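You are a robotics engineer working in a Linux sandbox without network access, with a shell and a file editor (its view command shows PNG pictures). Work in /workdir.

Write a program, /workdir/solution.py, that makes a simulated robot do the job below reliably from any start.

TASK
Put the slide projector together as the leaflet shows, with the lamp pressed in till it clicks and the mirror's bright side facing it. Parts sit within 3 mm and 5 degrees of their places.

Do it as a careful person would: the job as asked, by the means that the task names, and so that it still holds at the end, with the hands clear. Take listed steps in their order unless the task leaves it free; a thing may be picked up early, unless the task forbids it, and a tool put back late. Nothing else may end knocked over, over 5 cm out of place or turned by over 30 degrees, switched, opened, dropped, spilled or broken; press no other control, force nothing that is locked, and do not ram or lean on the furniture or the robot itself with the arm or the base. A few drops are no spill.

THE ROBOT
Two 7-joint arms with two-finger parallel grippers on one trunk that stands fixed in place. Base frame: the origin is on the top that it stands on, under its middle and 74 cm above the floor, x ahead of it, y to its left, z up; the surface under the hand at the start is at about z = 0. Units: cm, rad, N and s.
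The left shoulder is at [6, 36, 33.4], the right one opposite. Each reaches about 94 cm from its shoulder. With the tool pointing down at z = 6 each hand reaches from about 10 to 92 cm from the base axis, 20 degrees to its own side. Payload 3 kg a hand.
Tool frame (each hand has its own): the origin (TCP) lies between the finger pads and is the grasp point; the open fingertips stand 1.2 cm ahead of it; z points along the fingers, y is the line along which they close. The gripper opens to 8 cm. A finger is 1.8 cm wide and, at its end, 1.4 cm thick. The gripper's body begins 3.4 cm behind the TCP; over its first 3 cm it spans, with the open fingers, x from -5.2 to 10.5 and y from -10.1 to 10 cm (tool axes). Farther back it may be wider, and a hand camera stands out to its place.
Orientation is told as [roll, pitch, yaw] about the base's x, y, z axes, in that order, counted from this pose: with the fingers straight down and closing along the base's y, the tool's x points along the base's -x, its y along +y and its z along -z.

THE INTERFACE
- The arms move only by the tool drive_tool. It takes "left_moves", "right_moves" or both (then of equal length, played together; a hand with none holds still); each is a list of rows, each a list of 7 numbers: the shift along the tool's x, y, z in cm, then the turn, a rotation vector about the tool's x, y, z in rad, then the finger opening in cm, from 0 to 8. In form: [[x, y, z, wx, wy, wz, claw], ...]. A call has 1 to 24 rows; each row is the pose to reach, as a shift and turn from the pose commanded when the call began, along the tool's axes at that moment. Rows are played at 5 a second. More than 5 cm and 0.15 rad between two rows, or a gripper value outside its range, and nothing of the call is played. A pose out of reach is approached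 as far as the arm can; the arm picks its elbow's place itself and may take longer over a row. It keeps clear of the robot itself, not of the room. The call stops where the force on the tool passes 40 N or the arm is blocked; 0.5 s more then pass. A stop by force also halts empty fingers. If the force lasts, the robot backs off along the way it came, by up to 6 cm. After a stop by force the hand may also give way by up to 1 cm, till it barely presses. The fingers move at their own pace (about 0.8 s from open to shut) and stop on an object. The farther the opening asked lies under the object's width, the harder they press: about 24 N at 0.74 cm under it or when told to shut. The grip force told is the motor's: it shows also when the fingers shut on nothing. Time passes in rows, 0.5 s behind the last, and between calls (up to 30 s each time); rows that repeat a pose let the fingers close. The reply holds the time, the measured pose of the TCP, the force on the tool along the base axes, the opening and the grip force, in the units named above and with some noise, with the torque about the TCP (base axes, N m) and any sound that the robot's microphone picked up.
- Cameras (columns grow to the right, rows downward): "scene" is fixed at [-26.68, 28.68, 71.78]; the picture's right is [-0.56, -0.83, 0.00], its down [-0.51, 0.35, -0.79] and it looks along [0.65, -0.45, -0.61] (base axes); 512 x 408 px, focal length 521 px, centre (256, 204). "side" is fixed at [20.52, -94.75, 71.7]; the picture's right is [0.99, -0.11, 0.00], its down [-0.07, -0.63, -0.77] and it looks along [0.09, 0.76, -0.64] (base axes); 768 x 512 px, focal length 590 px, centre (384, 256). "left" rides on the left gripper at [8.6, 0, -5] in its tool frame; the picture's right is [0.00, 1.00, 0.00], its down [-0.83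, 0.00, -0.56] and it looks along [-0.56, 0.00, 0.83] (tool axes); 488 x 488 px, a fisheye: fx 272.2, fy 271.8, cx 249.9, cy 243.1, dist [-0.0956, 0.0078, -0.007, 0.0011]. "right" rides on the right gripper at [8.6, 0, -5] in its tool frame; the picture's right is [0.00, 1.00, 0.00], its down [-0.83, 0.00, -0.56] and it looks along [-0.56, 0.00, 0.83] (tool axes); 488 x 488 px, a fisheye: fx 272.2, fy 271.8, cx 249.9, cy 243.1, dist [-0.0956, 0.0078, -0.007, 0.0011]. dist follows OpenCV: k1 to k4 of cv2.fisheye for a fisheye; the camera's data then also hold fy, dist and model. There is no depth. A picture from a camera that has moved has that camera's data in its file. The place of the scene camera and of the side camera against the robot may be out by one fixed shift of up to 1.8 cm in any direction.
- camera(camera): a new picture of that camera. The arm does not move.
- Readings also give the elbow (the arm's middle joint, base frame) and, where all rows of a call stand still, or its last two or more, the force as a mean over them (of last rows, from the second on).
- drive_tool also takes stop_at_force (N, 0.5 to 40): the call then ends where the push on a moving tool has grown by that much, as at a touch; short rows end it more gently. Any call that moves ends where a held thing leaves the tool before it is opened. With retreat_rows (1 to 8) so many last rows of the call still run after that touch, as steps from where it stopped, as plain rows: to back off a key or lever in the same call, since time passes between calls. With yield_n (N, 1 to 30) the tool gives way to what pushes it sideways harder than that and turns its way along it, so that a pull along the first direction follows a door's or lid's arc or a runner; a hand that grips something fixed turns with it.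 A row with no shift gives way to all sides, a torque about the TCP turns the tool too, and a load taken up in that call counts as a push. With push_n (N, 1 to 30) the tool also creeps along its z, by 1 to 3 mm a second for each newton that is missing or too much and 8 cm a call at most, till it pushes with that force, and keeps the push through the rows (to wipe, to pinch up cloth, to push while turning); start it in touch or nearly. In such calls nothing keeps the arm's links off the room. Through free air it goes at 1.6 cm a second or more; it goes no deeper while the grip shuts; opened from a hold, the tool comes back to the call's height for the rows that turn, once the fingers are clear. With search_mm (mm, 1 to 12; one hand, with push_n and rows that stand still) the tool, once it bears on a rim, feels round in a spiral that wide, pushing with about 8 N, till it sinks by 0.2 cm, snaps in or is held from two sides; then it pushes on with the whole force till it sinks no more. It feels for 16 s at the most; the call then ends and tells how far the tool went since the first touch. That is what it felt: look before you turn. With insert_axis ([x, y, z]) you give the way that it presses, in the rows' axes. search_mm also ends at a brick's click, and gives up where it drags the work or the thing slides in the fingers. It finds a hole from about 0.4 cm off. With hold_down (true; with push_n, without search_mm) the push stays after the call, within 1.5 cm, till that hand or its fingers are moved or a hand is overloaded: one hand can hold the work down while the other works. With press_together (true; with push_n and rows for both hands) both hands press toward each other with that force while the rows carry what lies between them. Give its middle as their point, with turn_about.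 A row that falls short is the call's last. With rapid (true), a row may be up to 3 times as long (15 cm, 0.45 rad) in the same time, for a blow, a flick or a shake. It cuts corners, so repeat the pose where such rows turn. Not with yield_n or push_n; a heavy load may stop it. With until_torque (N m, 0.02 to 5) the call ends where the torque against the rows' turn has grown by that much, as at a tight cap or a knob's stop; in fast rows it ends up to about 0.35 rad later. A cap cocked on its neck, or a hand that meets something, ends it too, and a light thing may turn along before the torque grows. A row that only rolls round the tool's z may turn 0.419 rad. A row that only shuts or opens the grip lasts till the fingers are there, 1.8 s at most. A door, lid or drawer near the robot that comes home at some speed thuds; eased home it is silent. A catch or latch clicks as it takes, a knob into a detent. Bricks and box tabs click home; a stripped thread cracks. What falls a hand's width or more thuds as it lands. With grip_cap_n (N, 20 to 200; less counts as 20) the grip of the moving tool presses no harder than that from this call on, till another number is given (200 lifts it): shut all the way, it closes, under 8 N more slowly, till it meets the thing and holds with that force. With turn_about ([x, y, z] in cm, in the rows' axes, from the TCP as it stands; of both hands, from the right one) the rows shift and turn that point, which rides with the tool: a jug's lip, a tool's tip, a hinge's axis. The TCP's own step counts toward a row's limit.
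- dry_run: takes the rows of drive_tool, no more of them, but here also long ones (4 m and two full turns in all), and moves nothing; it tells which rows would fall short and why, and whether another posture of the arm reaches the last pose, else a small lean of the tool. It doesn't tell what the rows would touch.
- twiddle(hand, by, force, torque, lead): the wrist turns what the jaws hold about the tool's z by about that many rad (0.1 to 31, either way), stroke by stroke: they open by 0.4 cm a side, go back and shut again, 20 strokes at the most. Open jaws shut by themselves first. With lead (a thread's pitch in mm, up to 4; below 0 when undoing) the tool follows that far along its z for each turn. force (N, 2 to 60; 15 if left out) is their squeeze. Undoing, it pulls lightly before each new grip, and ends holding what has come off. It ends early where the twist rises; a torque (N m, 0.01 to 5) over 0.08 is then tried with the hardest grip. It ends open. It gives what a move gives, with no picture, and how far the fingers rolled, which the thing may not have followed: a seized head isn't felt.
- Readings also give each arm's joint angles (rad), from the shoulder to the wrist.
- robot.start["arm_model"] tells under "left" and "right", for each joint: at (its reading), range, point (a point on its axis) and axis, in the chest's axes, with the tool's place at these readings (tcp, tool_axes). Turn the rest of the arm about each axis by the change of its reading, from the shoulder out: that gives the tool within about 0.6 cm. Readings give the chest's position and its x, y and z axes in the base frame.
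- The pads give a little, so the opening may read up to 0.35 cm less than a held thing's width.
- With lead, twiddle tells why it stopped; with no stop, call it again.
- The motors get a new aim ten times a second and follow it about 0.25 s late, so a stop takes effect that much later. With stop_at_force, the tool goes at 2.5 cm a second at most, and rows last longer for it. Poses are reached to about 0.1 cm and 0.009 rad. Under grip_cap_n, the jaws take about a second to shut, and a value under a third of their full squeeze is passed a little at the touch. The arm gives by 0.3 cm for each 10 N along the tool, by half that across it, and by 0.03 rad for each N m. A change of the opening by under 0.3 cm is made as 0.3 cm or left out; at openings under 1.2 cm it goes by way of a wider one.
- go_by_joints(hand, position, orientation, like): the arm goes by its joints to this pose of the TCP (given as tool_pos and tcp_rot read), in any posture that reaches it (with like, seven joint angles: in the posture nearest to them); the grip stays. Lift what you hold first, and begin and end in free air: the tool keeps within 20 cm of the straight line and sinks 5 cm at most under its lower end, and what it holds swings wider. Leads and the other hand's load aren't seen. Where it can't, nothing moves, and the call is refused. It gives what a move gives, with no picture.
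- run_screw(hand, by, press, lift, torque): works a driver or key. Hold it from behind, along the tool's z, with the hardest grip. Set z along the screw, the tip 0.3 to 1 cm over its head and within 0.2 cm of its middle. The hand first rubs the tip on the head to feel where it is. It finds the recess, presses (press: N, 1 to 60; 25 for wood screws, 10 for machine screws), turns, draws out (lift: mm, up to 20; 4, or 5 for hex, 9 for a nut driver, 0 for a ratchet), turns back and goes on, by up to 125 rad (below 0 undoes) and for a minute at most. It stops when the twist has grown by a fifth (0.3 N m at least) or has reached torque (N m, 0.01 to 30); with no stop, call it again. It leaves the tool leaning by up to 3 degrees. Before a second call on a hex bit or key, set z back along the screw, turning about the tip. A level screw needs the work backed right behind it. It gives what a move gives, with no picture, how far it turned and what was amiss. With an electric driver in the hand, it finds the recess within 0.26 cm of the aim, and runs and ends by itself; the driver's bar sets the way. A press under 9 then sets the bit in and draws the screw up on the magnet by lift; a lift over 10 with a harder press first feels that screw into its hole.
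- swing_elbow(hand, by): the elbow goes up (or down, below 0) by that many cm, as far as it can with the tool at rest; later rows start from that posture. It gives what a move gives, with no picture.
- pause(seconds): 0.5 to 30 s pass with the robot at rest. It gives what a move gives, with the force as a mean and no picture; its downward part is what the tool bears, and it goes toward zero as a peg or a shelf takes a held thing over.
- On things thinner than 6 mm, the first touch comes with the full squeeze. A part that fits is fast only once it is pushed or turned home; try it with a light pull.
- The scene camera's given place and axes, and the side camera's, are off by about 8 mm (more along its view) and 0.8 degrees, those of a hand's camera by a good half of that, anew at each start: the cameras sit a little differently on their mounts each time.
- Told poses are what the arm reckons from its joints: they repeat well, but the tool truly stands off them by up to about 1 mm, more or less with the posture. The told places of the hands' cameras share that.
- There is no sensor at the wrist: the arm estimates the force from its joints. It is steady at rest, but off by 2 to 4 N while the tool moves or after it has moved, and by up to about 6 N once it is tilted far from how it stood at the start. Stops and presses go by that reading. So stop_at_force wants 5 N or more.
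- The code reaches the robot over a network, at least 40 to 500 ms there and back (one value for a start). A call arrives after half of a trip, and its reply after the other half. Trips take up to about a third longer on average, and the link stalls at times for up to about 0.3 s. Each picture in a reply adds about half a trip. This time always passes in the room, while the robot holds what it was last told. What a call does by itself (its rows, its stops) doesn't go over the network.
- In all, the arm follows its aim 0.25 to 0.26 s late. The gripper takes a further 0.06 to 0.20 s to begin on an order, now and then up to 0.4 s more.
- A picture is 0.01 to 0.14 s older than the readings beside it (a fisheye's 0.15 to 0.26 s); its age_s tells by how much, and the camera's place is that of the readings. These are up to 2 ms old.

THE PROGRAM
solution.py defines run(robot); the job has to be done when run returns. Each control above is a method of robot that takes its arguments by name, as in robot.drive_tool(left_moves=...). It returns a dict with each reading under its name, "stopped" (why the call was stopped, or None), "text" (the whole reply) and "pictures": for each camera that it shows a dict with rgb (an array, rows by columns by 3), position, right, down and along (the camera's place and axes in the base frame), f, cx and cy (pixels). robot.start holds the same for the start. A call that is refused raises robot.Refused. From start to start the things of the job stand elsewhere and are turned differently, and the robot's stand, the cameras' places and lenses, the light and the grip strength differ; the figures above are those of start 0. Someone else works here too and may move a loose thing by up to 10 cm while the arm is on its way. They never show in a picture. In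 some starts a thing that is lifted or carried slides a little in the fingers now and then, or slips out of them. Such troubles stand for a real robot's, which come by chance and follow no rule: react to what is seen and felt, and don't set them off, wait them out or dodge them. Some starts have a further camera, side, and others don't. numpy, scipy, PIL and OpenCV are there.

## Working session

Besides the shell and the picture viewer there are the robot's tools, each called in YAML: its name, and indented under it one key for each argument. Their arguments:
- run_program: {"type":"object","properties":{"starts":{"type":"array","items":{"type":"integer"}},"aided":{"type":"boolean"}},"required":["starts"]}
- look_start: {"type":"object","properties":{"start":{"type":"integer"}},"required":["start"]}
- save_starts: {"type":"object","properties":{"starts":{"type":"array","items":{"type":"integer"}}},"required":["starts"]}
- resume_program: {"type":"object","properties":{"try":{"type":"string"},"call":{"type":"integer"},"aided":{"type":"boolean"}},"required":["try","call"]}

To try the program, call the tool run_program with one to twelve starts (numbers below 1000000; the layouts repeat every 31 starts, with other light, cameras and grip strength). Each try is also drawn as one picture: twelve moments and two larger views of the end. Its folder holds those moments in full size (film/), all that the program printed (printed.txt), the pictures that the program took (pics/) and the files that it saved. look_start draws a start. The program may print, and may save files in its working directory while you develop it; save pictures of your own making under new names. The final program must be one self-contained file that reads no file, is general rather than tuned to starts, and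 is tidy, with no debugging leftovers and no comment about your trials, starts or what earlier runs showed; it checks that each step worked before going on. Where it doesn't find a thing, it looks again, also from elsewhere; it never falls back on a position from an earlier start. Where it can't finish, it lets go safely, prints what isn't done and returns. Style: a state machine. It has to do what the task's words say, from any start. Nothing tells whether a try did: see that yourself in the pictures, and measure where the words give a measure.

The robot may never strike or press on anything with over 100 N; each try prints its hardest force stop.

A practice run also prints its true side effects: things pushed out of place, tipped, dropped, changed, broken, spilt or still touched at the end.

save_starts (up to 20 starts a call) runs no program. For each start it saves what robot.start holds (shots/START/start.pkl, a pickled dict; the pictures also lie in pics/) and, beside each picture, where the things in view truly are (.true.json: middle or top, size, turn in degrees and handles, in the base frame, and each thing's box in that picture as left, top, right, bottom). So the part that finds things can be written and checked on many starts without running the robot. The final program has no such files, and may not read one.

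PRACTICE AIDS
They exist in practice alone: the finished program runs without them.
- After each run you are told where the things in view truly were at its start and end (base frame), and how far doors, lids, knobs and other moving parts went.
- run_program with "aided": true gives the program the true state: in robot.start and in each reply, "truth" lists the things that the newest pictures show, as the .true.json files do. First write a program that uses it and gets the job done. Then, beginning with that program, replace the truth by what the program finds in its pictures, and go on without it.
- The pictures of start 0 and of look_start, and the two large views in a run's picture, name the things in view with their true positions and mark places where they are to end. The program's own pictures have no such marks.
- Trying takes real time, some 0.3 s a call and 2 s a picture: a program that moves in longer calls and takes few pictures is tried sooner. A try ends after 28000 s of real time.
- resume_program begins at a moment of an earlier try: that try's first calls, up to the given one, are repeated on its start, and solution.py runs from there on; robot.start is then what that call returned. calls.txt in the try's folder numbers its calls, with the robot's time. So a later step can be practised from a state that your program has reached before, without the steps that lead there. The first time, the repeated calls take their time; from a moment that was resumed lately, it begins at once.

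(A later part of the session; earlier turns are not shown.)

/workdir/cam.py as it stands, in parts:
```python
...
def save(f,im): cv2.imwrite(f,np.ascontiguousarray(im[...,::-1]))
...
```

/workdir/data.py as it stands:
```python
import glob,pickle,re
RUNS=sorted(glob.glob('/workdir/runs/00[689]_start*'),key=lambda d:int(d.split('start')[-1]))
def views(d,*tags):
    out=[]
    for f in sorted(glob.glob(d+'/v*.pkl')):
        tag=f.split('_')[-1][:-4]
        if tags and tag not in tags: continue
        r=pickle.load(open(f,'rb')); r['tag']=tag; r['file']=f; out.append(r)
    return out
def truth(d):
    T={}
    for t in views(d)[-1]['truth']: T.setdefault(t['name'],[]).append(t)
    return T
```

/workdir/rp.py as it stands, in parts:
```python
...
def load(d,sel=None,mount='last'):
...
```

```bash
cd /workdir; cat src/00_head.py src/30_arm.py
```

```text
"""Assemble the slide projector with two 7-joint arms (units: cm, rad, N)."""
import collections
import contextlib
import dataclasses
import functools
import heapq
import itertools
import math

import cv2
import numpy as np
from scipy import ndimage
from scipy.spatial.transform import Rotation

EX, EY, EZ = np.eye(3)


# --------------------------------------------------------------------------
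# Geometry: poses are 4 x 4 matrices in the base frame
# --------------------------------------------------------------------------

def unit(v):
    v = np.asarray(v, float)
    return v / (np.linalg.norm(v, axis=-1, keepdims=True) + 1e-12)


def pose(position=(0, 0, 0), rotation=None):
    T = np.eye(4)
    T[:3, 3] = position
    if rotation is not None:
        T[:3, :3] = rotation
    return T


def shift(x=0.0, y=0.0, z=0.0):
    return pose((x, y, z))


def turn(axis, angle):
    return pose(rotation=Rotation.from_rotvec(unit(axis) * angle).as_matrix())


def twist(x):
    """Pose from a shift and a rotation vector, or a stack of poses from a stack of them."""
    x = np.asarray(x, float)
    T = np.tile(np.eye(4), x.shape[:-1] + (1, 1))
    T[..., :3, 3], T[..., :3, :3] = x[..., :3], Rotation.from_rotvec(x[..., 3:]).as_matrix()
    return T


def motions(**amounts):
    """A stack of poses, each made of shifts (x, y, z) and turns (rx, ry, rz) in the order given."""
    axes = dict(zip(('x', 'y', 'z', 'rx', 'ry', 'rz'), np.eye(6)))
    return functools.reduce(np.matmul, [twist(np.outer(values, axes[name])) for name, values in amounts.items()])


def untwist(T):
    return np.r_[T[:3, 3], Rotation.from_matrix(T[:3, :3]).as_rotvec()]


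def inv(T):
    return pose(-T[:3, 3] @ T[:3, :3], T[:3, :3].T)


def apply(T, points):
    return np.asarray(points, float) @ T[:3, :3].T + T[:3, 3]


def frame(position, z, x_hint):
    """Pose with this z axis, and its x axis as near to x_hint as can be."""
    z = unit(z)
    y = unit(np.cross(z, x_hint))
    return pose(position, np.column_stack([np.cross(y, z), y, z]))


def between(A, B, s):
    """The pose at fraction s of the straight way from A to B."""
    return A @ twist(s * untwist(inv(A) @ B))


def gap(A, B):
    """Distance and angle between two poses."""
    x = untwist(inv(A) @ B)
    return np.linalg.norm(x[:3]), np.linalg.norm(x[3:])


def heading(v):
    return math.atan2(v[1], v[0])


def flat(x, y, z, yaw):
    return shift(x, y, z) @ turn(EZ, yaw)


def boxes(*spans):
    """Boxes from (x0, x1, y0, y1, z0, z1): their poses and their half sizes."""
    spans = np.array(spans, float).reshape(-1, 3, 2)
    return (np.array([pose(c) for c in spans.mean(2)]).reshape(-1, 4, 4),
            np.abs(spans[..., 1] - spans[..., 0]) / 2)


def moved(T, solid):
    return T @ solid[0], solid[1]


def joined(solids):
    solids = [boxes()] + list(solids)
    return np.concatenate([s[0] for s in solids]), np.concatenate([s[1] for s in solids])


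def in_frames(points, frames):
    """Each point in each of the frames."""
    axes = frames[:, :3, :3]
    local = points @ axes.transpose(1, 0, 2).reshape(3, -1) - np.einsum('bi,bij->bj', frames[:, :3, 3], axes).ravel()
    return local.reshape(*points.shape[:-1], len(frames), 3)


def point_gaps(points, solid):
    """Distance of each point from the nearest box, negative inside."""
    d = np.abs(in_frames(points, solid[0])) - solid[1]
    return (np.linalg.norm(np.maximum(d, 0), axis=-1) + np.minimum(d.max(-1), 0)).min(-1)


def box_gaps(poses, solid, obstacles, far=4.0):
    """Least gap (up to far) between a solid at each pose and the obstacles."""
    A = poses[:, None] @ solid[0]
    B, half_b = obstacles
    local = in_frames(A[..., :3, 3], B)
    rough = np.linalg.norm(np.maximum(np.abs(local) - half_b, 0), axis=-1)
    n, a, b = np.nonzero(rough - np.linalg.norm(solid[1], axis=1)[:, None] < far)
    gaps = np.full(len(poses), float(far))
    if len(n):
        R = B[b, :3, :3].transpose(0, 2, 1) @ A[n, a, :3, :3]
        t, ha, hb, size = local[n, a, b], solid[1][a], half_b[b], np.abs(R)
        best = np.maximum(
            (np.abs(t) - hb - np.einsum('kij,kj->ki', size, ha)).max(1),
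            (np.abs(np.einsum('ki,kij->kj', t, R)) - ha - np.einsum('ki,kij->kj', hb, size)).max(1))
        for i, j in itertools.product(range(3), repeat=2):
            i1, i2, j1, j2 = (i + 1) % 3, (i + 2) % 3, (j + 1) % 3, (j + 2) % 3
            apart = (np.abs(t[:, i2] * R[:, i1, j] - t[:, i1] * R[:, i2, j])
                     - hb[:, i1] * size[:, i2, j] - hb[:, i2] * size[:, i1, j]
                     - ha[:, j1] * size[:, i, j2] - ha[:, j2] * size[:, i, j1])
            length = np.hypot(R[:, i1, j], R[:, i2, j])
            best = np.maximum(best, np.where(length > 0.02, apart / (length + 1e-9), -np.inf))
        np.minimum.at(gaps, n, best)
    return gaps


def in_batches(function, items, size):
    """A function of a long stack, worked out piece by piece to spare memory."""
    return np.concatenate([function(batch) for batch in np.array_split(items, 1 + len(items) // size)])


def cheapest(options, weigh, estimate, patience):
    """The (cost, result) of least cost among (cost, item) options, or None.

    weigh(item) gives (further cost, result) or None; estimate(item) is a quick guess at that
    further cost. Once there is a result, only so many more items are weighed.
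    """
    queue = [(cost, k, cost, item, False) for k, (cost, item) in enumerate(options) if cost < math.inf]
    heapq.heapify(queue)
    best = None
    while queue and patience > 0 and queue[0][0] < (best[0] if best else math.inf):
        _, k, cost, item, estimated = heapq.heappop(queue)
        if not estimated:
            heapq.heappush(queue, (cost + estimate(item), k, cost, item, True))
            continue
        outcome = weigh(item)
        if outcome and (best is None or cost + outcome[0] < best[0]):
            best = cost + outcome[0], outcome[1]
        patience -= best is not None
    return best


# --------------------------------------------------------------------------
# Moving an arm
# --------------------------------------------------------------------------

class Trouble(Exception):
    """A step went wrong; the job looks again and goes on."""


def robot_stand():
    """The mast between the arms, and their feet."""
    solids = [boxes((-5, 5, -5, 5, 0, 7), (-14, 6.8, -3.2, 3.2, 7, 9.5)),
              moved(shift(-0.2, 0, 9) @ turn(EY, -0.22), boxes((-2.2, 2.2, -2, 2, 0, 100)))]
    for y in (-36, 36):
        solids.append(moved(shift(y=y), boxes((-10, 6, -9.6, 9.6, 0, 4), (-8, 12, -6, 6, 0, 12))))
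    return joined(solids)


STAND = robot_stand()
# The robot keeps its hands this far from the upright axes of its arms.
POSTS, POST_RADIUS = np.array([(6, y, z) for y in (-36, 36) for z in range(2, 24, 4)], float), 10.2
OPEN_HAND = hand_solid(8)
TABLE = boxes((-50, 120, -130, 80, -10, 0))
# The room around the table is not surveyed, so the arms stay within these bounds.
FENCE = joined([boxes((-90, 130, 47.5, 70, 0, 150), (-90, -34, -130, 70, 0, 150),
                      (-90, 130, -130, -100, 0, 150), (88, 130, -130, 70, 0, 150))])
# Between tasks the hands keep above anything that may stand on the table.
ANY_PART = boxes((-20, 80, -100, 50, -10, 11))
SAFE_HEIGHT = 13.0
# The parts are light, and a part that catches on something then slides in the fingers before harm is done.
GRIP_FORCE = 25
PARKED = {'left': np.array([0.1, -0.45, 0.25, 2.1, 0.0, 1.45, 0.0]),
          'right': np.array([0.35, -0.7, -0.8, 2.1, -0.45, 1.55, -0.4])}


def drawn_off(T):
    """The tool 2 cm farther up, by a way on which open fingers do not brush what lies between them."""
    return pose(2 * unit(EZ - T[2, 1] * T[:3, 1])) @ T


class Arm:
    """One arm: its readings, its camera, and moves that keep clear of what is known."""

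    def __init__(self, robot, side):
        self.robot, self.side = robot, side
        self.chain = Chain(side, robot.start)
        self.other = None
        self.opening = 8.0
        self.held, self.grip = None, None
        self.shunned = []
        self.random = np.random.default_rng(0)
        self.read(robot.start)
        self.aim = self.tool
        camera = robot.start['pictures'][side]
        self.told_mount = inv(self.tool) @ frame(camera['position'], camera['along'], camera['right'])
        self.mount, self.wood = self.told_mount, WOOD

    def read(self, reply):
        get = lambda name: np.array(reply[f'{self.side}_{name}'], float)
        self.tool = pose(get('tool_pos'), Rotation.from_euler('xyz', get('tcp_rot')).as_matrix()) @ TOOL_DOWN
        self.joints, self.force = get('joint angles'), get('wrist_force')
        self.width = float(get('grip_width'))
        self.stopped, self.heard = reply.get('stopped') or '', reply.get('heard') or ''
        if self.held:
            self.held.pose = self.tool @ self.grip

    def check_held(self):
        if self.held and (self.width < 0.2 or 'left the tool' in self.stopped):
            raise Trouble('it has slipped out of the fingers')

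    # Planning

    def solid(self, opening=None):
        """The hand and its load, in the tool frame."""
        load = [moved(self.grip, self.held.kind.solid)] if self.held else []
        return joined([hand_solid(self.width if opening is None else opening)] + load)

    def in_sight(self):
        """The parts of the robot that may stand in the way of this hand's camera."""
        hand = joined([moved(self.tool, hand_solid(self.width)), moved(self.other.tool, self.other.solid()), STAND])
        balls = np.concatenate([self.chain.balls(self.joints)[:6], self.other.chain.balls(self.other.joints)])
        radii = np.r_[ARM_BALLS[:6, 4], ARM_BALLS[:, 4]]
        return joined([hand, (np.array([pose(ball) for ball in balls]), 0.9 * np.outer(radii, [1, 1, 1]))])

    def room(self, q, obstacles, solid=None, other=None):
        """Clearance of each posture, the other arm parked or as given; with a solid, the hand's too."""
        q = np.atleast_2d(q)
        other = PARKED[self.other.side] if other is None else other
        balls, others, radii = self.chain.balls(q), self.other.chain.balls(other), ARM_BALLS[:, 4]
        around = joined([obstacles, STAND, TABLE, FENCE, moved(self.other.chain.tool(other), OPEN_HAND)])
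        gaps = (point_gaps(balls[:, 7:], around) - radii[7:]).min(1)
        apart = np.linalg.norm(balls[:, 7:, None] - others, axis=-1) - radii[7:, None] - radii
        gaps = np.minimum(gaps, apart.min((1, 2)) - 1)
        apart = np.linalg.norm(balls[:, 17:, None] - balls[:, None, :9], axis=-1) - radii[17:, None] - radii[:9]
        gaps = np.minimum(gaps, apart.min((1, 2)))
        tools = self.chain.tool(q)
        near = np.concatenate([balls[:, :10], np.broadcast_to(others, balls.shape)], 1)
        near = (near - tools[:, None, :3, 3]) @ tools[:, :3, :3]
        gaps = np.minimum(gaps, (point_gaps(near, solid or OPEN_HAND) - np.r_[radii[:10], radii]).min(1) - 2.3)
        return np.minimum(gaps, box_gaps(tools, solid, around)) if solid else gaps

    def strain(self, q, near=None):
        """How awkward postures are: near a limit, twisted, stretched, shunned, or far from another."""
        slack = np.minimum(q - self.chain.low, self.chain.high - q)
        cost = (np.maximum(0.4 - slack, 0) ** 2).sum(-1) * 12 + 0.35 * q[..., 2] ** 2 + 0.1 * q[..., 4] ** 2
        cost += 0.3 * np.maximum(np.abs(q[..., 0]) - 1.3, 0) ** 2 + 4 * np.maximum(1.1 - q[..., 3], 0) ** 2
        cost += sum(4 * np.maximum(1 - np.linalg.norm(q - other, axis=-1) / 1.5, 0) for other in self.shunned)
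        return cost if near is None else cost + 0.08 * ((q - near) ** 2).sum(-1)

    def trespass(self, T):
        """The cost of reaching over to the other arm's side, or in close to the robot's stand."""
        over = max(0, -np.sign(self.chain.shoulder[1]) * T[1, 3])
        return 0.06 * max(0, over - 10) + (0.1 + 0.04 * over) * max(0, 16 - T[0, 3])

    def ease(self, T, near=None):
        """The least cost of a tool pose, whatever is in the way."""
        return self.strain(self.chain.postures(T, 80), near).min(initial=math.inf) + self.trespass(T)

    def posture_for(self, T, obstacles, near=None, solid=None):
        """(cost, posture) of the easiest clear posture at a tool pose, or None."""
        q = self.chain.postures(T)
        q = q[(self.chain.slack(q) > 0.06) & (q[:, 3] > 0.75)]
        if not len(q):
            return None
        cost = self.strain(q, near) + self.trespass(T)
        order = np.argsort(cost)
        order = order[np.unique((np.linspace(0, 1, 20) ** 2 * (len(order) - 1)).astype(int))]
        gaps = self.room(q[order], obstacles, solid)
        cost = np.where(gaps > 1.0, cost[order] + 0.4 * np.maximum(3.5 - gaps, 0), np.inf)
        best = np.argmin(cost)
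        return (cost[best], q[order[best]]) if np.isfinite(cost[best]) else None

    def viewpoint(self, target, distance, obstacles, dislike=lambda camera: 0):
        """(cost, posture) that shows a point to the hand's camera from above, or None."""
        options = []
        for yaw, lean, roll, (scale, high) in itertools.product(
                np.arange(14) * math.tau / 14, (-0.15, 0.15, 0.45, 0.75), (0, -0.35, 0.35), ((1, 0.2), (1.35, 0.3))):
            ray = scale * distance * np.array([0, -math.sin(high), math.cos(high)])
            T = pose(target) @ turn(EZ, yaw) @ turn(EY, lean) @ turn(EX, roll) @ TOOL_DOWN
            T = T @ pose(-apply(HAND_CAMERA, ray))
            camera = T @ HAND_CAMERA
            slant = 1 - unit(camera[:3, 3] - target)[2]
            options.append((dislike(camera) + 3 * (scale - 1) + 0.3 * abs(roll) + 3 * slant + (1 + camera[2, 2]), T))

        def weigh(T):
            sight = np.linspace(target, (T @ HAND_CAMERA)[:3, 3], 12)[3:]
            clear = point_gaps(sight, STAND).min() > 1
            return clear and self.posture_for(T, obstacles, self.joints, self.solid())

        return cheapest(options, weigh, lambda T: self.ease(T, self.joints), 10)

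    def route(self, goal, obstacles):
        """Way points in joint space to a posture: straight, in a low arch, or else round about; or none."""
        ends, solid, other = np.array([self.joints, goal]), self.solid(), self.other.joints
        sink = min(0, box_gaps(self.chain.tool(ends), solid, ANY_PART).min() - 2)
        obstacles = joined([obstacles, moved(shift(z=sink), ANY_PART)])
        at_ends = self.room(ends, obstacles, solid, other) - 0.25

        def reach(a, b):
            """How far the arm gets from one posture toward another; only near a tight end is the margin less."""
            steps = np.linspace(a, b, 2 + int(np.abs(b - a).max() / 0.035))
            for first in range(0, len(steps), 16):
                q = steps[first:first + 16]
                margin = (at_ends + 1.5 * np.linalg.norm(q[:, None] - ends, axis=-1)).min(1, initial=1.75)
                blocked = np.flatnonzero(self.room(q, obstacles, solid, other) <= margin)
                if len(blocked):
                    return steps[max(0, first + blocked[0] - 3)]
            return b

        def free(a, b):
            return reach(a, b) is b

        if free(self.joints, goal):
            return [goal]
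        parked = np.append(PARKED[self.side][:6], ends[:, 6].mean())
        arches = ([self.chain.follow(q, [shift(z=rise) @ self.chain.tool(q)]) for q in points]
                  for rise, points in itertools.product((3, 6, 10, 16), ([ends.mean(0)], ends)))
        arches = ([path[-1] for path in arch] for arch in arches if all(path is not None for path in arch))
        bends = ([q + s * (parked - q)] for s in (0.3, 0.6, 1) for q in np.linspace(*ends, 5)[1:4])
        for points in itertools.chain(arches, bends):
            path = [self.joints, *points, goal]
            if self.chain.slack(np.array(points)).min() > 0.05 and all(map(free, path, path[1:])):
                return path[1:]
        path, short, at = self.detour(goal, reach), [], 0
        while at < len(path) - 1:
            at = next(n for n in range(len(path) - 1, at, -1) if n == at + 1 or free(path[at], path[n]))
            short.append(path[at])
        return short

    def detour(self, goal, reach):
        """Way points found by two random trees that grow toward each other, by joint moves and by tool moves."""
        trees = [[[self.joints]], [[goal]]]
        for k in range(1000):
            first, second = trees[::1 if k % 2 else -1]
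            if k % 4 < 2:
                aim = self.joints + self.random.uniform() * (goal - self.joints)
                aim = aim + (0.15 + k / 1500) * self.random.uniform(-1, 1, 7) * [1, 1.5, 1, 1.5, 1.5, 1.5, 2]
                aim[:6] += self.random.uniform(0, 0.7) * (PARKED[self.side] - aim)[:6]
            else:
                tips = (first[n][-1] for n in self.random.integers(len(first), size=3))
                tip = max(tips, key=lambda q: np.linalg.norm(q - first[0][0]))
                path = self.chain.follow(tip, [pose(self.random.normal((3, 0, 2), 6)) @ self.chain.tool(tip)])
                aim = tip if path is None else path[-1]
            aim = np.clip(aim, self.chain.low + 0.1, self.chain.high - 0.1)
            for tree in (first, second):
                branch = min(tree, key=lambda branch: np.linalg.norm(branch[-1] - aim))
                aim = reach(branch[-1], aim)
                tree.append([*branch, aim])
            if first[-1][-1] is second[-1][-1]:
                return trees[0][-1] + trees[1][-1][-2::-1]
        return []

    # Acting

    def travel(self, goal, obstacles):
        """Go by the joints to a posture; one that is not reached is shunned from then on."""
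        path = [self.joints]
        for point in self.route(goal, obstacles):
            count = math.ceil((np.abs(point - path[-1]) / [0.9, 0.9, 0.9, 0.9, 1.2, 1.2, 2.4]).max() + 1e-9)
            path.extend(np.linspace(path[-1], point, count + 1)[1:])
        if not (path[1:] and all(map(self.go_by_joints, path, path[1:]))):
            self.aim = self.tool
            self.check_held()
            self.shunned.append(goal)
            raise Trouble(f'the {self.side} arm does not get through')

    def go_by_joints(self, begin, end, halvings=2):
        """Tell whether one stretch of a route was made; a refused one is halved, and in the end driven straight."""
        T, middle = self.chain.tool(end), (begin + end) / 2
        angles = Rotation.from_matrix((T @ TOOL_DOWN)[:3, :3]).as_euler('xyz')
        try:
            self.read(self.robot.go_by_joints(hand=self.side, position=T[:3, 3].tolist(),
                                              orientation=angles.tolist(), like=end.tolist()))
        except self.robot.Refused:
            if not halvings:
                return self.drive(T)
            return self.go_by_joints(begin, middle, halvings - 1) and self.go_by_joints(middle, end, halvings - 1)
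        self.aim = T
        return not self.stopped and gap(T, self.tool)[0] < 1

    def can_drive(self, poses):
        """Whether the robot itself finds the straight way through the poses within reach."""
        rows = [untwist(inv(self.aim) @ T).tolist() + [self.opening] for T in poses]
        return 'would fall short' not in self.robot.dry_run(**{f'{self.side}_moves': rows})['text']

    def drive(self, goal, opening=None, step=3.0, rest=0, give=1.0, **options):
        """Move the tool straight to a pose; tell whether it got there, within the give allowed."""
        if opening is not None:
            self.opening = float(opening)
        while True:
            x = untwist(inv(self.aim) @ goal)
            count = max(1, math.ceil(max(np.linalg.norm(x[:3]) / step, np.linalg.norm(x[3:]) / 0.12)))
            rows = [(x * min(k, count) / count).tolist() + [self.opening] for k in range(1, count + rest + 1)][:24]
            self.read(self.robot.drive_tool(**{f'{self.side}_moves': rows}, **options))
            self.aim = self.aim @ twist(np.array(rows[-1][:6]))
            if self.stopped or gap(self.aim, self.tool)[0] > give:
                self.aim = self.tool
                return False
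            if count <= 24:
                return True

    def set_jaws(self, opening, force=GRIP_FORCE):
        self.drive(self.aim, opening, rest=2, grip_cap_n=force)

    def feel_down(self):
        """Press the load down, feeling round for its seat."""
        self.drive(self.aim, rest=1, push_n=14, search_mm=4, insert_axis=(-self.aim[2, :3]).tolist())
        self.aim = self.tool

    def clearance(self):
        """The height of the lowest point of the hand and its load."""
        return box_gaps(self.tool[None], self.solid(), TABLE, far=100)[0]

    def rise(self):
        """Go straight up to the safe height."""
        if self.clearance() < SAFE_HEIGHT - 1:
            self.drive(shift(z=SAFE_HEIGHT - self.clearance()) @ self.aim, step=1)

    def let_go(self, opening):
        self.held = None
        self.set_jaws(opening)
        self.drive(drawn_off(self.aim), step=1)

    def lay_down(self):
        """Go straight down till the load or the hand touches, let go and rise again."""
        self.drive(shift(z=-self.clearance()) @ self.aim, step=0.5, stop_at_force=6)
        self.let_go(min(8, self.width + 2))
        self.rise()

    def look(self):
        """A picture from the hand's camera, taken at rest."""
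        self.drive(self.aim)
        picture = self.robot.camera(camera=self.side)['pictures'][self.side]
        return View(self, picture)
```

```bash
cd /workdir; cat src/28_scene.py src/10_kin.py; cat mk.sh tail.py rp.py lg.sh
```

```text
# --------------------------------------------------------------------------
# What stands where
# --------------------------------------------------------------------------

WORK_AREA = (4, 72, -76, 36)
LEAST_MERIT = 0.33
# How a held part may have slid down and swung between the fingers.
SLIDES = [(0, 0), (1.2, 0), (0, 0.25), (0, -0.25), *itertools.product((0, 2), (-1, -0.5, 0.5, 1))]
# The hood is told mainly by its chimney, so it may be turned otherwise about that than it seemed from afar.
HOOD_SWINGS = [CHIMNEY @ turn(EZ, angle) @ inv(CHIMNEY) for angle in np.linspace(-0.4, 0.4, 9)]


def around(point, radius):
    return point[0] - radius, point[0] + radius, point[1] - radius, point[1] + radius


class Scene:
    """The things found so far."""

    def __init__(self):
        self.things = []

    def others(self, *left_out):
        return [thing for thing in self.things if thing not in left_out]

    def obstacles(self, *left_out):
        return joined(thing.solid for thing in self.others(*left_out))

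    def loose(self, kind=None):
        """The parts that are not fitted yet, all of them or those of one kind."""
        return [thing for thing in self.things if thing.kind.grasps and not thing.fitted and kind in (None, thing.kind)]

    def find(self, kind, views, area=WORK_AREA, anyhow=False, least=LEAST_MERIT, hints=()):
        """Search the views for one more thing of a kind, standing as usual or anyhow; return it, or None."""
        rests = [shift(z=kind.level) @ kind.rests[0]]
        if anyhow:
            rests = [shift(z=level) @ rest for rest in (*kind.rests, *kind.falls) for level in (*LEVELS, RAIL_LEVEL)]
        T, merit = Matcher(kind.shape, views, self.things).search(kind, rests, area, hints)
        if merit < least:
            return None
        self.things.append(Thing(kind, squared(kind, T)))
        return self.things[-1]

    def follow(self, part, views):
        """Fit a loose part to views, at rest or else leaning; tell whether it is still about where it was."""
        kind, others = part.kind, self.others(part)
        matcher = Matcher(kind.shape, views, others)
        starts = [part.pose @ T for T in HOOD_SWINGS] if kind is HOOD else [part.pose]
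        fits = matcher.fits_near(starts, np.array([0.3, 0.3, 0.3, 0.06, 0.06, 0.08]))
        T, merit = max(fits + (matcher.fits_around(part.pose) if len(views) > 1 else []), key=lambda fit: fit[1])
        at_rest = matcher.best_near([levelled(kind, T)], [0.3, 0.3, 0.02, 0.004, 0.004, 0.08])
        if at_rest[1] > 0.93 * merit:
            T, merit = at_rest
        if merit < LEAST_MERIT or not matcher.vacant(T[None])[0]:
            return False
        part.pose = squared(kind, T)
        if kind is MIRROR and sum(bright_side(part.pose, view, others) for view in views) < -0.2:
            part.pose = part.pose @ HALF_TURN
        return True

    def follow_held(self, view, rough, known):
        """Fit the grip of the part in the view's own hand, as it was or else slid; tell whether it is seen there.

        A grip that is known from earlier views is only changed if the part has slid.
        """
        arm, part = view.arm, view.arm.held
        matcher = Matcher(part.kind.shape, [view], self.others(part))
        spread = np.array([0.6, 0.1, 0.6, 0.1, 0.25, 0.3] if rough else [0.6, 0.04, 0.6, 0.015, 0.15, 0.015])
        starts = [shift(z=-drop) @ arm.tool @ turn(EY, angle) @ arm.grip for drop, angle in SLIDES]
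        fits = matcher.fits_near(starts, spread, arm.tool, WIDE_REACHES)
        T, merit = max(fits, key=lambda fit: fit[1] * (1 - 0.06 * min(2, gap(fit[0], part.pose)[0])))
        firm = matcher.settle(part.pose, [0.1, 0.04, 0.1, 0.008, 0.015, 0.008], arm.tool, WIDE_REACHES[1:])
        if firm[1] > 0.9 * merit - 0.02:
            T, merit = part.pose if known else firm[0], firm[1]
        if merit < 0.5 * LEAST_MERIT:
            return False
        if part.kind.round:
            T = frame(T[:3, 3], T[:3, 2], part.pose[:3, 0])
        if part.kind is MIRROR and bright_side(T, view, self.others(part)) < -0.2:
            T = T @ HALF_TURN
        part.pose, arm.grip = T, inv(arm.tool) @ T
        return True

    def follow_bed(self, views, anywhere=False):
        """Fit the bed with the parts on it to views, near its place or anywhere about; move them if it has shifted."""
        bed, *_ = whole = [thing for thing in self.things if thing.kind is BED or thing.fitted]
        into, others, starts = inv(bed.pose), self.others(*whole), [bed.pose]
        shape = Shape(*((colour, apply(into @ thing.pose, corners)) for thing in whole
                        for colour, corners in thing.kind.shape.pieces), step=0.5, halo_below=2.5)
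        if anywhere:
            T, merit = Matcher(shape, views, others).search(BED, BED.rests, around(bed.pose[:, 3], 13))
            starts += [flat(*T[:2, 3], 0, heading(s * T[:, 0])) for s in (1, -1) if merit]
        spread = [0.4, 0.4, 0.003, 0.0003, 0.0003, 0.03]
        fits = [refine(shape, T, views, others, spread, T, (8, 5, 3, 2, 1.5)) for T in starts]
        T, quality = max(fits, key=lambda fit: fit[1])
        distance, angle = gap(T, bed.pose)
        if quality > 0.3 and distance + 12 * angle > 0.2:
            for thing in whole:
                thing.pose = T @ into @ thing.pose

    def update(self, view, wanted=None):
        """Follow the wanted part and those that a view shows well; one that has gone is searched for nearby.

        Any but the wanted part is left where it was unless it is clearly seen elsewhere.
        """
        gone = [part for part in self.loose() if (part is wanted or view.shows_well(part, self.others(part)))
                and not self.follow(part, [view])]
        self.things = self.others(*gone)
        for part in gone:
            least = LEAST_MERIT if part is wanted else 1.3 * LEAST_MERIT
            found = self.find(part.kind, [view], around(part.pose[:, 3], 13), True, least)
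            if not (found and self.follow(found, [view])):
                self.things = self.others(found) + ([] if part is wanted else [part])

    def clear_spots(self, obstacles, bed, count=5):
        """Places on the bare table, near the bed, with room around them."""
        grid = np.stack(np.meshgrid(np.arange(16, bed[0, 3] + 26, 2), np.arange(-48, 49, 2) + bed[1, 3], [0]), -1)
        grid = grid.reshape(-1, 3)
        room = point_gaps(grid + EZ / 2, joined([obstacles, STAND, FENCE]))
        merit = np.minimum(room, 11) - 0.08 * np.linalg.norm(grid - bed[:3, 3], axis=1)
        spots = []
        while len(spots) < count:
            spots.append(grid[np.argmax(merit)])
            merit[np.linalg.norm(grid - spots[-1], axis=1) < 13] = -np.inf
        return spots


def bright_side(T, view, others):
    """From 1 where the view shows the mirror's bright side to be its +x side, to -1 for its -x side."""
    eye = apply(inv(T), view.pose[:3, 3])
    side = np.sign(eye[0])
    window = apply(T, [(0.45 * side, y, z) for y in np.linspace(-1.2, 1.2, 7) for z in np.linspace(-0.8, 1.4, 7)])
    local = apply(inv(view.pose), window)
    pixels = view.pixels(local)
    seen = view.open_depth(pixels, others) > np.linalg.norm(local, axis=1)
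    if seen.mean() < 0.4 or abs(unit(eye)[0]) < 0.25:
        return 0.0
    x, y = (pixels[seen] + 0.5).astype(int).T
    return side * (1 - 2 * view.chance[y, x, HUES.index('blue')].mean())


# --------------------------------------------------------------------------
# The robot's body
# --------------------------------------------------------------------------

TOOL_DOWN = pose(rotation=np.diag([-1.0, 1.0, -1.0]))
HAND_CAMERA = frame((8.6, 0, -5), (-0.5603, 0, 0.8283), EY)

# Per joint: link length, offset along the joint, twist (modified Denavit-Hartenberg).
LINKS = [(0, 0, 0), (0, 0, -90), (0, 31.6, 90), (8.25, 0, 90), (-8.25, 38.4, -90), (0, 0, 90), (8.8, 20.7, 90)]
JOINT_ZERO = np.array([0, 0, 0, 0, 0, math.pi, math.pi])

# Balls that cover the arm: link, centre in the link's frame, radius.
ARM_BALLS = np.array([
    (0, 0, 0, -30, 7), (0, 0, 0, -24, 7), (0, 0, 0, -18, 7), (0, 0, 0, -12, 6.8),
    (0, 0, -3, -5, 6.2), (0, 0, -7, 0, 6.2),
    (1, 0, 0, 7, 6.2), (1, 0, -6, 3, 6.2), (1, 0, -12, 0, 6.2), (1, 0, -18, 0, 6.2),
    (2, 1, 1, -7, 6.2), (2, 8.25, 5.5, 0, 6), (3, 0, 0, 5.5, 6), (3, -7, 6, 1, 6),
    (3, -8.25, 11, 0, 6), (4, 0, 0, -22, 6), (4, 0, 5, -17, 4.5), (4, 0, 8, -12, 3.6),
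    (4, 0, 9, -7, 3.6), (4, 0, 8, 0, 5.2), (4, 0, 3, 0, 5.2), (5, 0, 0, 0.5, 5.2),
    (5, 8.8, 3.5, 0, 5), (5, 8.8, -1.5, 0, 5), (6, 0, 0, -14, 4.8)])


def hand_solid(*openings):
    """The gripper in the tool frame: fingers that sweep through the openings, body, brackets and camera."""
    inner, outer = min(openings) / 2, max(openings) / 2
    fingers = [(-x, x, s * (inner + y0), s * (outer + y1), z0, z1) for s in (-1, 1) for x, y0, y1, z0, z1 in
               ((0.9, 0, 1.45, -0.9, 1.2), (1.05, 0.5, 2.0, -1.9, -0.9), (1.1, 1.0, 2.65, -3.4, -1.9))]
    body = boxes((-2.1, 2.1, -10.2, 10.2, -7, -3.4), (-3.2, 3.2, -10.4, 10.2, -12.5, -7),
                 (-5.3, -2, -1.9, 1.9, -8.2, -4.3), (3, 8.5, -1, 1, -10, -6),
                 (-4.4, 4.4, -4.4, 9.2, -16, -11.5))
    camera = moved(HAND_CAMERA, boxes((-2, 2, -1.8, 1.8, -3, 0.5)))
    return joined([boxes(*fingers), body, camera])


class Chain:
    """Kinematics of one arm; the methods take stacks of joint vectors."""

    def __init__(self, side, start):
        model = start['arm_model'][side]
        mirror = -1 if side == 'left' else 1
        self.sign = np.array([mirror, 1, mirror, -1, mirror, -1, mirror])
        self.shoulder = np.add(start['chest position'], model['point'][0])
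        self.low, self.high = np.array(model['range']).T

    def links(self, q):
        angles = np.asarray(q, float) * self.sign + JOINT_ZERO
        T, frames = pose(self.shoulder), []
        for k, (a, d, alpha) in enumerate(LINKS):
            spin = np.tile(np.eye(4), angles.shape[:-1] + (1, 1))
            spin[..., 0, 0] = spin[..., 1, 1] = np.cos(angles[..., k])
            spin[..., 1, 0] = np.sin(angles[..., k])
            spin[..., 0, 1] = -spin[..., 1, 0]
            ca, sa = math.cos(math.radians(alpha)), math.sin(math.radians(alpha))
            T = T @ np.array([[1, 0, 0, a], [0, ca, -sa, -sa * d], [0, sa, ca, ca * d], [0, 0, 0, 1]]) @ spin
            frames.append(T)
        return np.stack(frames, -3)

    def tool(self, q):
        return self.links(q)[..., 6, :, :]

    def balls(self, q):
        F = self.links(q)[..., ARM_BALLS[:, 0].astype(int), :, :]
        return np.einsum('...bij,bj->...bi', F[..., :3, :3], ARM_BALLS[:, 1:4]) + F[..., :3, 3]

    def slack(self, q):
        """How far the joints are from their limits."""
        return np.minimum(q - self.low, self.high - q).min(-1)

    def postures(self, T, samples=200):
        """Joint vectors that reach the tool pose, sampled along the last joint."""
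        last = np.linspace(self.low[6] + 0.1, self.high[6] - 0.1, samples)
        angle = np.tile(last * self.sign[6] + math.pi, 2)[:, None]
        branch = np.repeat([1.0, -1.0], samples)[:, None]
        x, y, z, p = T[:3].T
        x6 = np.cos(angle) * x - np.sin(angle) * y
        z6 = np.sin(angle) * x + np.cos(angle) * y
        back = self.shoulder - (p - 20.7 * z - 8.8 * x6)
        span = np.linalg.norm(back, axis=1, keepdims=True)
        upper, fore = math.hypot(31.6, 8.25), math.hypot(38.4, 8.25)
        with np.errstate(invalid='ignore'):
            inner = np.arccos((upper ** 2 + fore ** 2 - span ** 2) / (2 * upper * fore))
            lean = np.arccos((fore ** 2 + span ** 2 - upper ** 2) / (2 * fore * span)) + math.atan2(8.25, 38.4)
            a, b = (back * x6).sum(1, keepdims=True), -(back @ z)[:, None]
            sixth = np.arctan2(a, b) + branch * np.arccos(-span * np.cos(lean) / np.hypot(a, b))
        fourth = math.pi + math.atan2(8.25, 31.6) + math.atan2(8.25, 38.4) - inner
        z5 = np.sin(sixth) * x6 - np.cos(sixth) * z
        z4 = unit(np.cross(back, z5))
        x4 = np.cross(z5, z4)
        fifth = np.arctan2((z6 * x4).sum(1), (z6 * z4).sum(1))
        x3 = np.cos(fourth) * x4 + np.sin(fourth) * z5
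        z3 = np.cos(fourth) * z5 - np.sin(fourth) * x4
        found = []
        for s in (1, -1):
            first = np.arctan2(s * z3[:, 1], s * z3[:, 0])
            z2 = np.stack([-np.sin(first), np.cos(first), 0 * first], 1)
            third = np.arctan2((z2 * x3).sum(1), -(z2 * z4).sum(1))
            found.append(np.column_stack([first, s * np.arccos(np.clip(z3[:, 2], -1, 1)), third,
                                          -fourth, fifth, sixth, angle]))
        q = (np.concatenate(found) - JOINT_ZERO) * self.sign
        middle = (self.low + self.high) / 2
        q = (q[np.isfinite(q).all(1)] - middle + math.pi) % math.tau - math.pi + middle
        return q[self.slack(q) > 0]

    def follow(self, q, poses):
        """Joint vectors along the tool's straight way through the poses, with the least joint motion."""
        path, begin = [], self.tool(q)
        for end in poses:
            distance, angle = gap(begin, end)
            count = max(1, math.ceil(max(distance / 1.5, angle / 0.1)))
            for k in range(1, count + 1):
                goal = between(begin, end, k / count)
                for _ in range(2):
                    F = self.links(q)
                    axes = F[:, :3, 2] * self.sign[:, None]
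                    J = np.vstack([np.cross(axes, F[6, :3, 3] - F[:, :3, 3]).T / 30, axes.T])
                    error = np.r_[(goal - F[6])[:3, 3] / 30, untwist(goal @ inv(F[6]))[3:]]
                    q = q + J.T @ np.linalg.solve(J @ J.T + 1e-4 * np.eye(6), error)
                path.append(q)
            begin = end
        return np.array(path) if gap(self.tool(q), begin)[0] < 0.1 else None


#!/bin/bash
cd /workdir; cat src/*.py > lib.py; if [ -n "$1" ]; then cat lib.py $1 > solution.py; else cp lib.py solution.py; fi

# ---- development wrapper ----
import pickle, time, sys
np.set_printoptions(precision=2,suppress=True,linewidth=200)
LOG=open('log.txt','w'); NV=[0]; STATE=['']; JOB=[None]; TRUTH={}
def log(*a): print(*a,file=LOG,flush=True)
class Spy:
    def __init__(s,r): s.r=r; s.start=r.start; s.Refused=r.Refused; s.n=0
    def __getattr__(s,n):
        def f(**kw):
            s.n+=1
            try: rep=getattr(s.r,n)(**kw)
            except s.r.Refused as e: log('   REFUSED',n,str(e)[:200]); raise
            if 'truth' in rep: TRUTH['t']=rep['truth']
            if n=='dry_run':
                if 'short' in rep['text']: log('   dry',rep['text'][:250])
            elif n!='camera':
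                side=kw.get('hand') or ('left' if 'left_moves' in kw else 'right'); g=lambda k:np.array(rep[side+'_'+k])
                st=rep['stopped'] or ''; st='TOUCH' if 'as much as was asked' in st else ('STOP '+st[st.find('):')+2:][:90] if st else '')
                log('   #%d %s %s t%.0f'%(s.n,n[:5],side[0],rep['t']),g('tool_pos'),'F',g('wrist_force').round(0),'w',g('grip_width'),st,'HEARD '+str(rep['heard']) if rep.get('heard') else '')
            elif rep.get('heard'): log('   HEARD',rep['heard'])
            return rep
        return f
_View=View.__init__
def _view(self,arm,pic):
    _View(self,arm,pic); j=JOB[0]; self.n=NV[0]
    pickle.dump(dict(pic=pic,side=arm.side,tool=arm.tool,q=arm.joints,oq=arm.other.joints,width=arm.width,mount=arm.mount,truth=TRUTH.get('t'),step=j.step,
        things=[(t.kind.name,t.pose,t.fitted) for t in j.scene.things],held=arm.held and arm.held.kind.name,grip=arm.grip),open(f'v{NV[0]:03d}_{STATE[0]}.pkl','wb')); log('   view',NV[0]); NV[0]+=1
View.__init__=_view
FITS=[]
_best=Matcher.fits_near
def _b(self,*a,**k):
    r=_best(self,*a,**k); FITS.append('%.2f'%max(f[1] for f in r)); return r
Matcher.fits_near=_b
def _tilt(k,T): return '%.2f'%gap(squared(k,T),levelled(k,T))[1]
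_fol=Scene.follow
def _f(self,part,view):
    FITS.clear(); T=part.pose; r=_fol(self,part,view); log('      follow',part.kind.name,r,*FITS,part.pose[:3,3],'tilt',_tilt(part.kind,part.pose),'moved %.2f %.2f'%misfit(part.kind,T,part.pose)); return r
Scene.follow=_f
_fh=Scene.follow_held
def _h(self,view,rough,known):
    FITS.clear(); g=view.arm.grip; p=view.arm.held; FITS.append('%.2f'%Matcher(p.kind.shape,[view],self.others(p)).settle(p.pose,[0.1,0.04,0.1,0.008,0.015,0.008],view.arm.tool)[1]); r=_fh(self,view,rough,known); log('      held',r,*FITS,untwist(view.arm.grip@inv(g))); return r
Scene.follow_held=_h
_sr=Job.sits_right
def _r(self,part,goal,views):
    slack=2.5 if part.kind is LAMP else 1
    FITS.clear(); m=Matcher(part.kind.shape,views,self.scene.others(part)); T,q=m.settle(goal,slack*np.array([0.06,0.06,0.04,0.01,0.01,0.01]))
    r=_sr(self,part,goal,views); log('      sits',part.kind.name,r,'%.2f'%q,*FITS,untwist(inv(goal)@T),'' if r else untwist(inv(goal)@part.pose)); return r
Job.sits_right=_r
_fb=Scene.follow_bed
def _fb2(self,views,anywhere=False):
    B=[t for t in self.things if t.kind is BED][0]; a=B.pose; _fb(self,views,anywhere); b=B.pose; log('      follow_bed',len(views),b[:3,3],'%.3f'%heading(b[:,0]),'same' if a is b else 'MOVED')
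Scene.follow_bed=_fb2
_search=Matcher.search
def _se(self,kind,*a):
    t0=time.process_time(); T,m=_search(self,kind,*a); log('      search',kind.name,'%.2f'%m,T is not None and (T[:3,3],T[:3,kind.axis]),'%.0fs'%(time.process_time()-t0)); return T,m
Matcher.search=_se
_bs=bright_side
def bright_side(*a):
    r=_bs(*a); log('      bright %.2f'%r); return r
def _wrap(name):
    f=getattr(Job,name)
    def g(self,*a):
        if 1: STATE[0]=name.replace('_',''); log(name,self.kind.name,'cpu %.0f'%time.process_time())
        try: r=f(self,*a)
        except Trouble as e: log('TROUBLE',e); raise
        if name in('choose','make_room','replan') and r.__name__ in('approach','carry'):
            m=self.move; log('   move',self.part.kind.name,m.arm.side,'final' if m.final else 'relay','w',m.grasp.width,'rough'*m.grasp.rough,m.grasp.pose[:3,3],m.grasp.pose[:3,2],*(('take',m.take.poses[-1][:3,3],m.take.poses[-1][:3,2],'%.1f'%m.take.opening) if m.take else ()),'put',m.put.poses[-1][:3,3],m.put.poses[-1][:3,2],m.put.opening)
        if name=='calibrate': log('   bed',self.bed.pose[:3,3],'%.4f'%heading(self.bed.pose[:,0]),[untwist(inv(a.told_mount)@a.mount) for a in self.arms])
        if name=='line_up': log('      bedfit',(self.seat-self.move.target)[:2,3])
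        if name in('lower','feel'): log('      above %.2f'%(self.part.pose[2,3]-self.move.target[2,3]),(self.part.pose-self.seat)[:2,3])
        return r
    g.__name__=name; setattr(Job,name,g)
for _n in list(vars(Job))[list(vars(Job)).index('survey'):]:
    if not _n.startswith('_') and _n not in('park','seated'): _wrap(_n)
def run(robot):
    JOB[0]=Job(Spy(robot)); JOB[0].run()
from dev import *
import glob,sys,os
BYNAME={k.name:k for k in KINDS.values()}
def rundir(s): return '/workdir/runs/'+s if os.path.isdir('/workdir/runs/'+s) else sorted(glob.glob('/workdir/runs/*'+s+'*' if '_' in s else '/workdir/runs/'+s+'_*'))[-1]
def load(d,sel=None,mount='last'):
    fr=FR(num(d)); A={k:Arm(fr,k) for k in('left','right')}; A['left'].other,A['right'].other=A['right'],A['left']; V=[]
    fs=sorted(glob.glob(d+'/v*.pkl')); R=[pickle.load(open(f,'rb')) for f in fs]
    for n,(f,r) in enumerate(zip(fs,R)):
        if sel is not None and n not in sel: continue
        a=A[r['side']]; a.tool,a.joints,a.width=r['tool'],r['q'],r['width']; a.other.joints=r['oq']; a.other.tool=a.other.chain.tool(r['oq'])
        v=View(a,r['pic']); v.tag=f.split('_')[-1][:-4]; v.side=r['side']; v.n=n; v.r=r
        v.things=[Thing(BYNAME[k],P,ft) for k,P,ft in r['things']]; V.append(v)
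    if mount=='last':
        for r in R: A[r['side']].mount=r['mount']
        if os.path.exists(d+'/cal.pkl'):
            c=pickle.load(open(d+'/cal.pkl','rb'))
            for s in A: A[s].mount=c[s]
            for v in V:
                B=[t.pose for t in v.things if t.kind is BED]
                for t in v.things:
                    if t.kind is BED or t.fitted: t.pose=c['bed']@inv(B[0])@t.pose
    return A,V
def show(V,scale=1,n=4,crop=None,things=True,f='view/sheet.png'):
    ims=[]
    for v in V:
        im=overlay(v,v.things if things is True else things or [],scale,crop); cv2.putText(im,'%d %s'%(v.n,v.tag),(5,18),0,.6,(255,255,0),2); ims.append(im)
    save(f,grid(ims,n))
if __name__=='__main__':
    d=rundir(sys.argv[1]); A,V=load(d,eval(sys.argv[2])); sc=float(sys.argv[3]) if len(sys.argv)>3 else 1
    show(V,sc,int(4/sc),things=len(sys.argv)<5)
#!/bin/bash
# lg.sh RUN [from-pattern] [lines]   (env G: drop pattern)
d=/workdir/runs/$1; [ -d $d ] || d=$(ls -d /workdir/runs/$1* | tail -1)
awk -v p="${2:-.}" 'f||$0~p{f=1;print}' $d/log.txt | grep -v "${G:-#[0-9]* \(go_by\|drive\).*w [0-9.]* *$}" | sed 's/  */ /g; s/array//g; s/\[ /[/g; s/ \]/]/g; s/-0\. /0 /g; s/0\. /0 /g; s/-*0\.\]/0]/g; s/ cpu [0-9]*$//' | cut -c1-${W:-200} | head -${3:-80}
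```

```bash
cd /workdir; sed -n 195,222p runs/043_start172/calls.txt | tr '\n' ';'; echo; grep -l "hood: it has slipped" runs/*/printed.txt; echo; grep -c "slipped" runs/03[689]*/printed.txt runs/04[13]*/printed.txt | grep -v ":0" | wc -l; cd runs/043_start172/pics; python -c "
from PIL import Image
fs=['234_left.png','249_right.png','252_right.png','256_right.png','261_left.png','265_left.png']
im=Image.new('RGB',(488*3,976))
for i,f in enumerate(fs): im.paste(Image.open(f).convert('RGB'),((i%3)*488,(i//3)*488))
im.save('/workdir/chk172.png')"; cd /workdir; python - <<'E'
import json,glob
for f in glob.glob('shots/*/pics/000_side.true.json')[:1]:
    for t in json.load(open(f)):
        if 'hood' in str(t): print(t)
E
cat dev.py | head -80
```

```text
195 333.7 s go_by_joints;196 335.5 s go_by_joints;197 337.1 s go_by_joints;198 340.0 s go_by_joints;199 343.0 s go_by_joints;200 344.6 s drive_tool;201 345.3 s drive_tool;202 345.4 s camera;203 346.5 s dry_run;204 347.3 s drive_tool;205 352.3 s drive_tool;206 354.5 s drive_tool;207 356.1 s drive_tool;208 357.1 s drive_tool;209 359.2 s drive_tool;210 360.5 s drive_tool;211 364.1 s go_by_joints;212 367.1 s go_by_joints;213 368.0 s go_by_joints;214 370.4 s go_by_joints;215 371.2 s drive_tool;216 371.3 s camera;217 376.0 s go_by_joints;218 376.8 s drive_tool;219 376.9 s camera;220 384.8 s go_by_joints;221 385.6 s drive_tool;222 385.7 s camera;
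runs/028_start25/printed.txt
runs/032_start1/printed.txt
runs/032_start4/printed.txt
runs/032_start5/printed.txt
runs/032_start6/printed.txt
runs/032_start8/printed.txt
runs/033_start0/printed.txt
runs/033_start1/printed.txt
runs/033_start3/printed.txt
runs/033_start9/printed.txt
runs/043_start169/printed.txt
runs/043_start172/printed.txt

13
import lib as S, pickle, numpy as np, cv2, math, time
from lib import *
from data import *
from cam import save, grid
np.set_printoptions(precision=3,suppress=True,linewidth=200)
class FR:
    def __init__(s,n): s.start=pickle.load(open(f'/workdir/shots/{n%31}/start.pkl','rb'))
KINDS=dict(bed=BED,leaflet=LEAFLET,lamp=LAMP,hood=HOOD,barrel=BARREL,mirror=MIRROR,condenser=CONDENSER,filter=FILTER,carrier=CARRIER,hood_board=HOOD_BOARD,glass_board=GLASS_BOARD)
SHAPES={k:v.shape for k,v in KINDS.items()}
def Th(name,T):
    t=Thing(KINDS[name],T); t.name=name; return t
def num(d): return int(d.split('start')[-1])
def session(d,cal=True):
    fr=FR(num(d)); A={k:Arm(fr,k) for k in('left','right')}; A['left'].other,A['right'].other=A['right'],A['left']
    V=[]
    for r in views(d):
        a=A[r['side']]; a.tool,a.joints,a.width=r['tool'],r['q'],r['width']; a.other.joints=r['oq']; a.other.tool=a.other.chain.tool(r['oq'])
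        v=View(a,r['pic']); v.tag=r['tag']; v.side=r['side']; V.append(v)
    if cal:
        M=pickle.load(open('/workdir/mounts.pkl','rb'))[num(d)]
        for k in A: A[k].mount=M[k]
    return A,V
NAMES={'lamp mirror':'mirror','condenser lens':'condenser','heat filter':'filter','slide carrier':'carrier','lens barrel':'barrel','lamp hood':'hood','projector lamp':'lamp','projector leaflet':'leaflet','projector hood board':'hood_board','projector glass board':'glass_board','projector bed':'bed'}
def true_things(d):
    out=[]
    for n,ts in truth(d).items():
        if n not in NAMES: continue
        for t in ts:
            k=NAMES[n]; c=t['centre']; y=math.radians(t['yaw'])
            if k in('bed','hood_board','glass_board'): T=flat(c[0],c[1],0,y)
            elif k=='leaflet': T=flat(c[0],c[1],0,y+math.pi/2)@shift(-9.65)
            elif k=='hood': T=flat(c[0],c[1],c[2]-1.15,y)
            elif k in('barrel','lamp'): T=flat(*c,y)@turn(EY,math.pi/2)
            else: T=flat(c[0],c[1],c[2]-.5,y)
            th=Th(k,T); th.t=t; out.append(th)
    return out
def overlay(v,items,scale=2,crop=None,reach=0):
    im=cv2.resize(v.rgb.clip(0,255).astype(np.uint8),None,fx=scale,fy=scale,interpolation=cv2.INTER_CUBIC)
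    for th in items:
        P,px,ac,col=v.outline(th.kind.shape,th.pose,[o for o in items if o is not th])
        for p in px: cv2.circle(im,tuple((((p+.5)*scale-.5)*16).astype(int)),12,(0,255,255),-1,cv2.LINE_AA,4)
        if reach and len(px):
            off,cl=v.find_edges(px,ac,col,reach)
            for p,c in zip(px+off[:,None]*ac,cl):
                if c>.1: cv2.circle(im,tuple((((p+.5)*scale-.5)*16).astype(int)),12,(255,0,int(255*c)),-1,cv2.LINE_AA,4)
    if crop is not None:
        u=(v.pixels(apply(inv(v.pose),crop[0]))*scale).astype(int); r=crop[1]*scale
        im=cv2.copyMakeBorder(im,r,r,r,r,0); u=u.clip(0,488*scale); im=im[u[1]:u[1]+2*r,u[0]:u[0]+2*r]
    return np.ascontiguousarray(im)
def from_truth(ts):
    out=[]
    for t in ts:
        if t['name'] not in NAMES: continue
        k=NAMES[t['name']]; c=t['centre']; y=math.radians(t['yaw'])
        if k in('bed','hood_board','glass_board'): T=flat(c[0],c[1],0,y)
        elif k=='leaflet': T=flat(c[0],c[1],0,y+math.pi/2)@shift(-9.65)
        elif k=='hood': T=flat(c[0],c[1],c[2]-1.15,y)
        elif k in('barrel','lamp'): T=flat(*c,y)@turn(EY,math.pi/2)
        else: T=flat(c[0],c[1],c[2]-.5,y)
        th=Th(k,T); th.t=t
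        if not any(o.name==k and gap(o.pose,T)[0]<.5 for o in out): out.append(th)
    return out
def start_things(n):
    import glob,json
    return from_truth([t for f in glob.glob(f'/workdir/shots/{n%31}/pics/*.true.json') for t in json.load(open(f))['things']])
```

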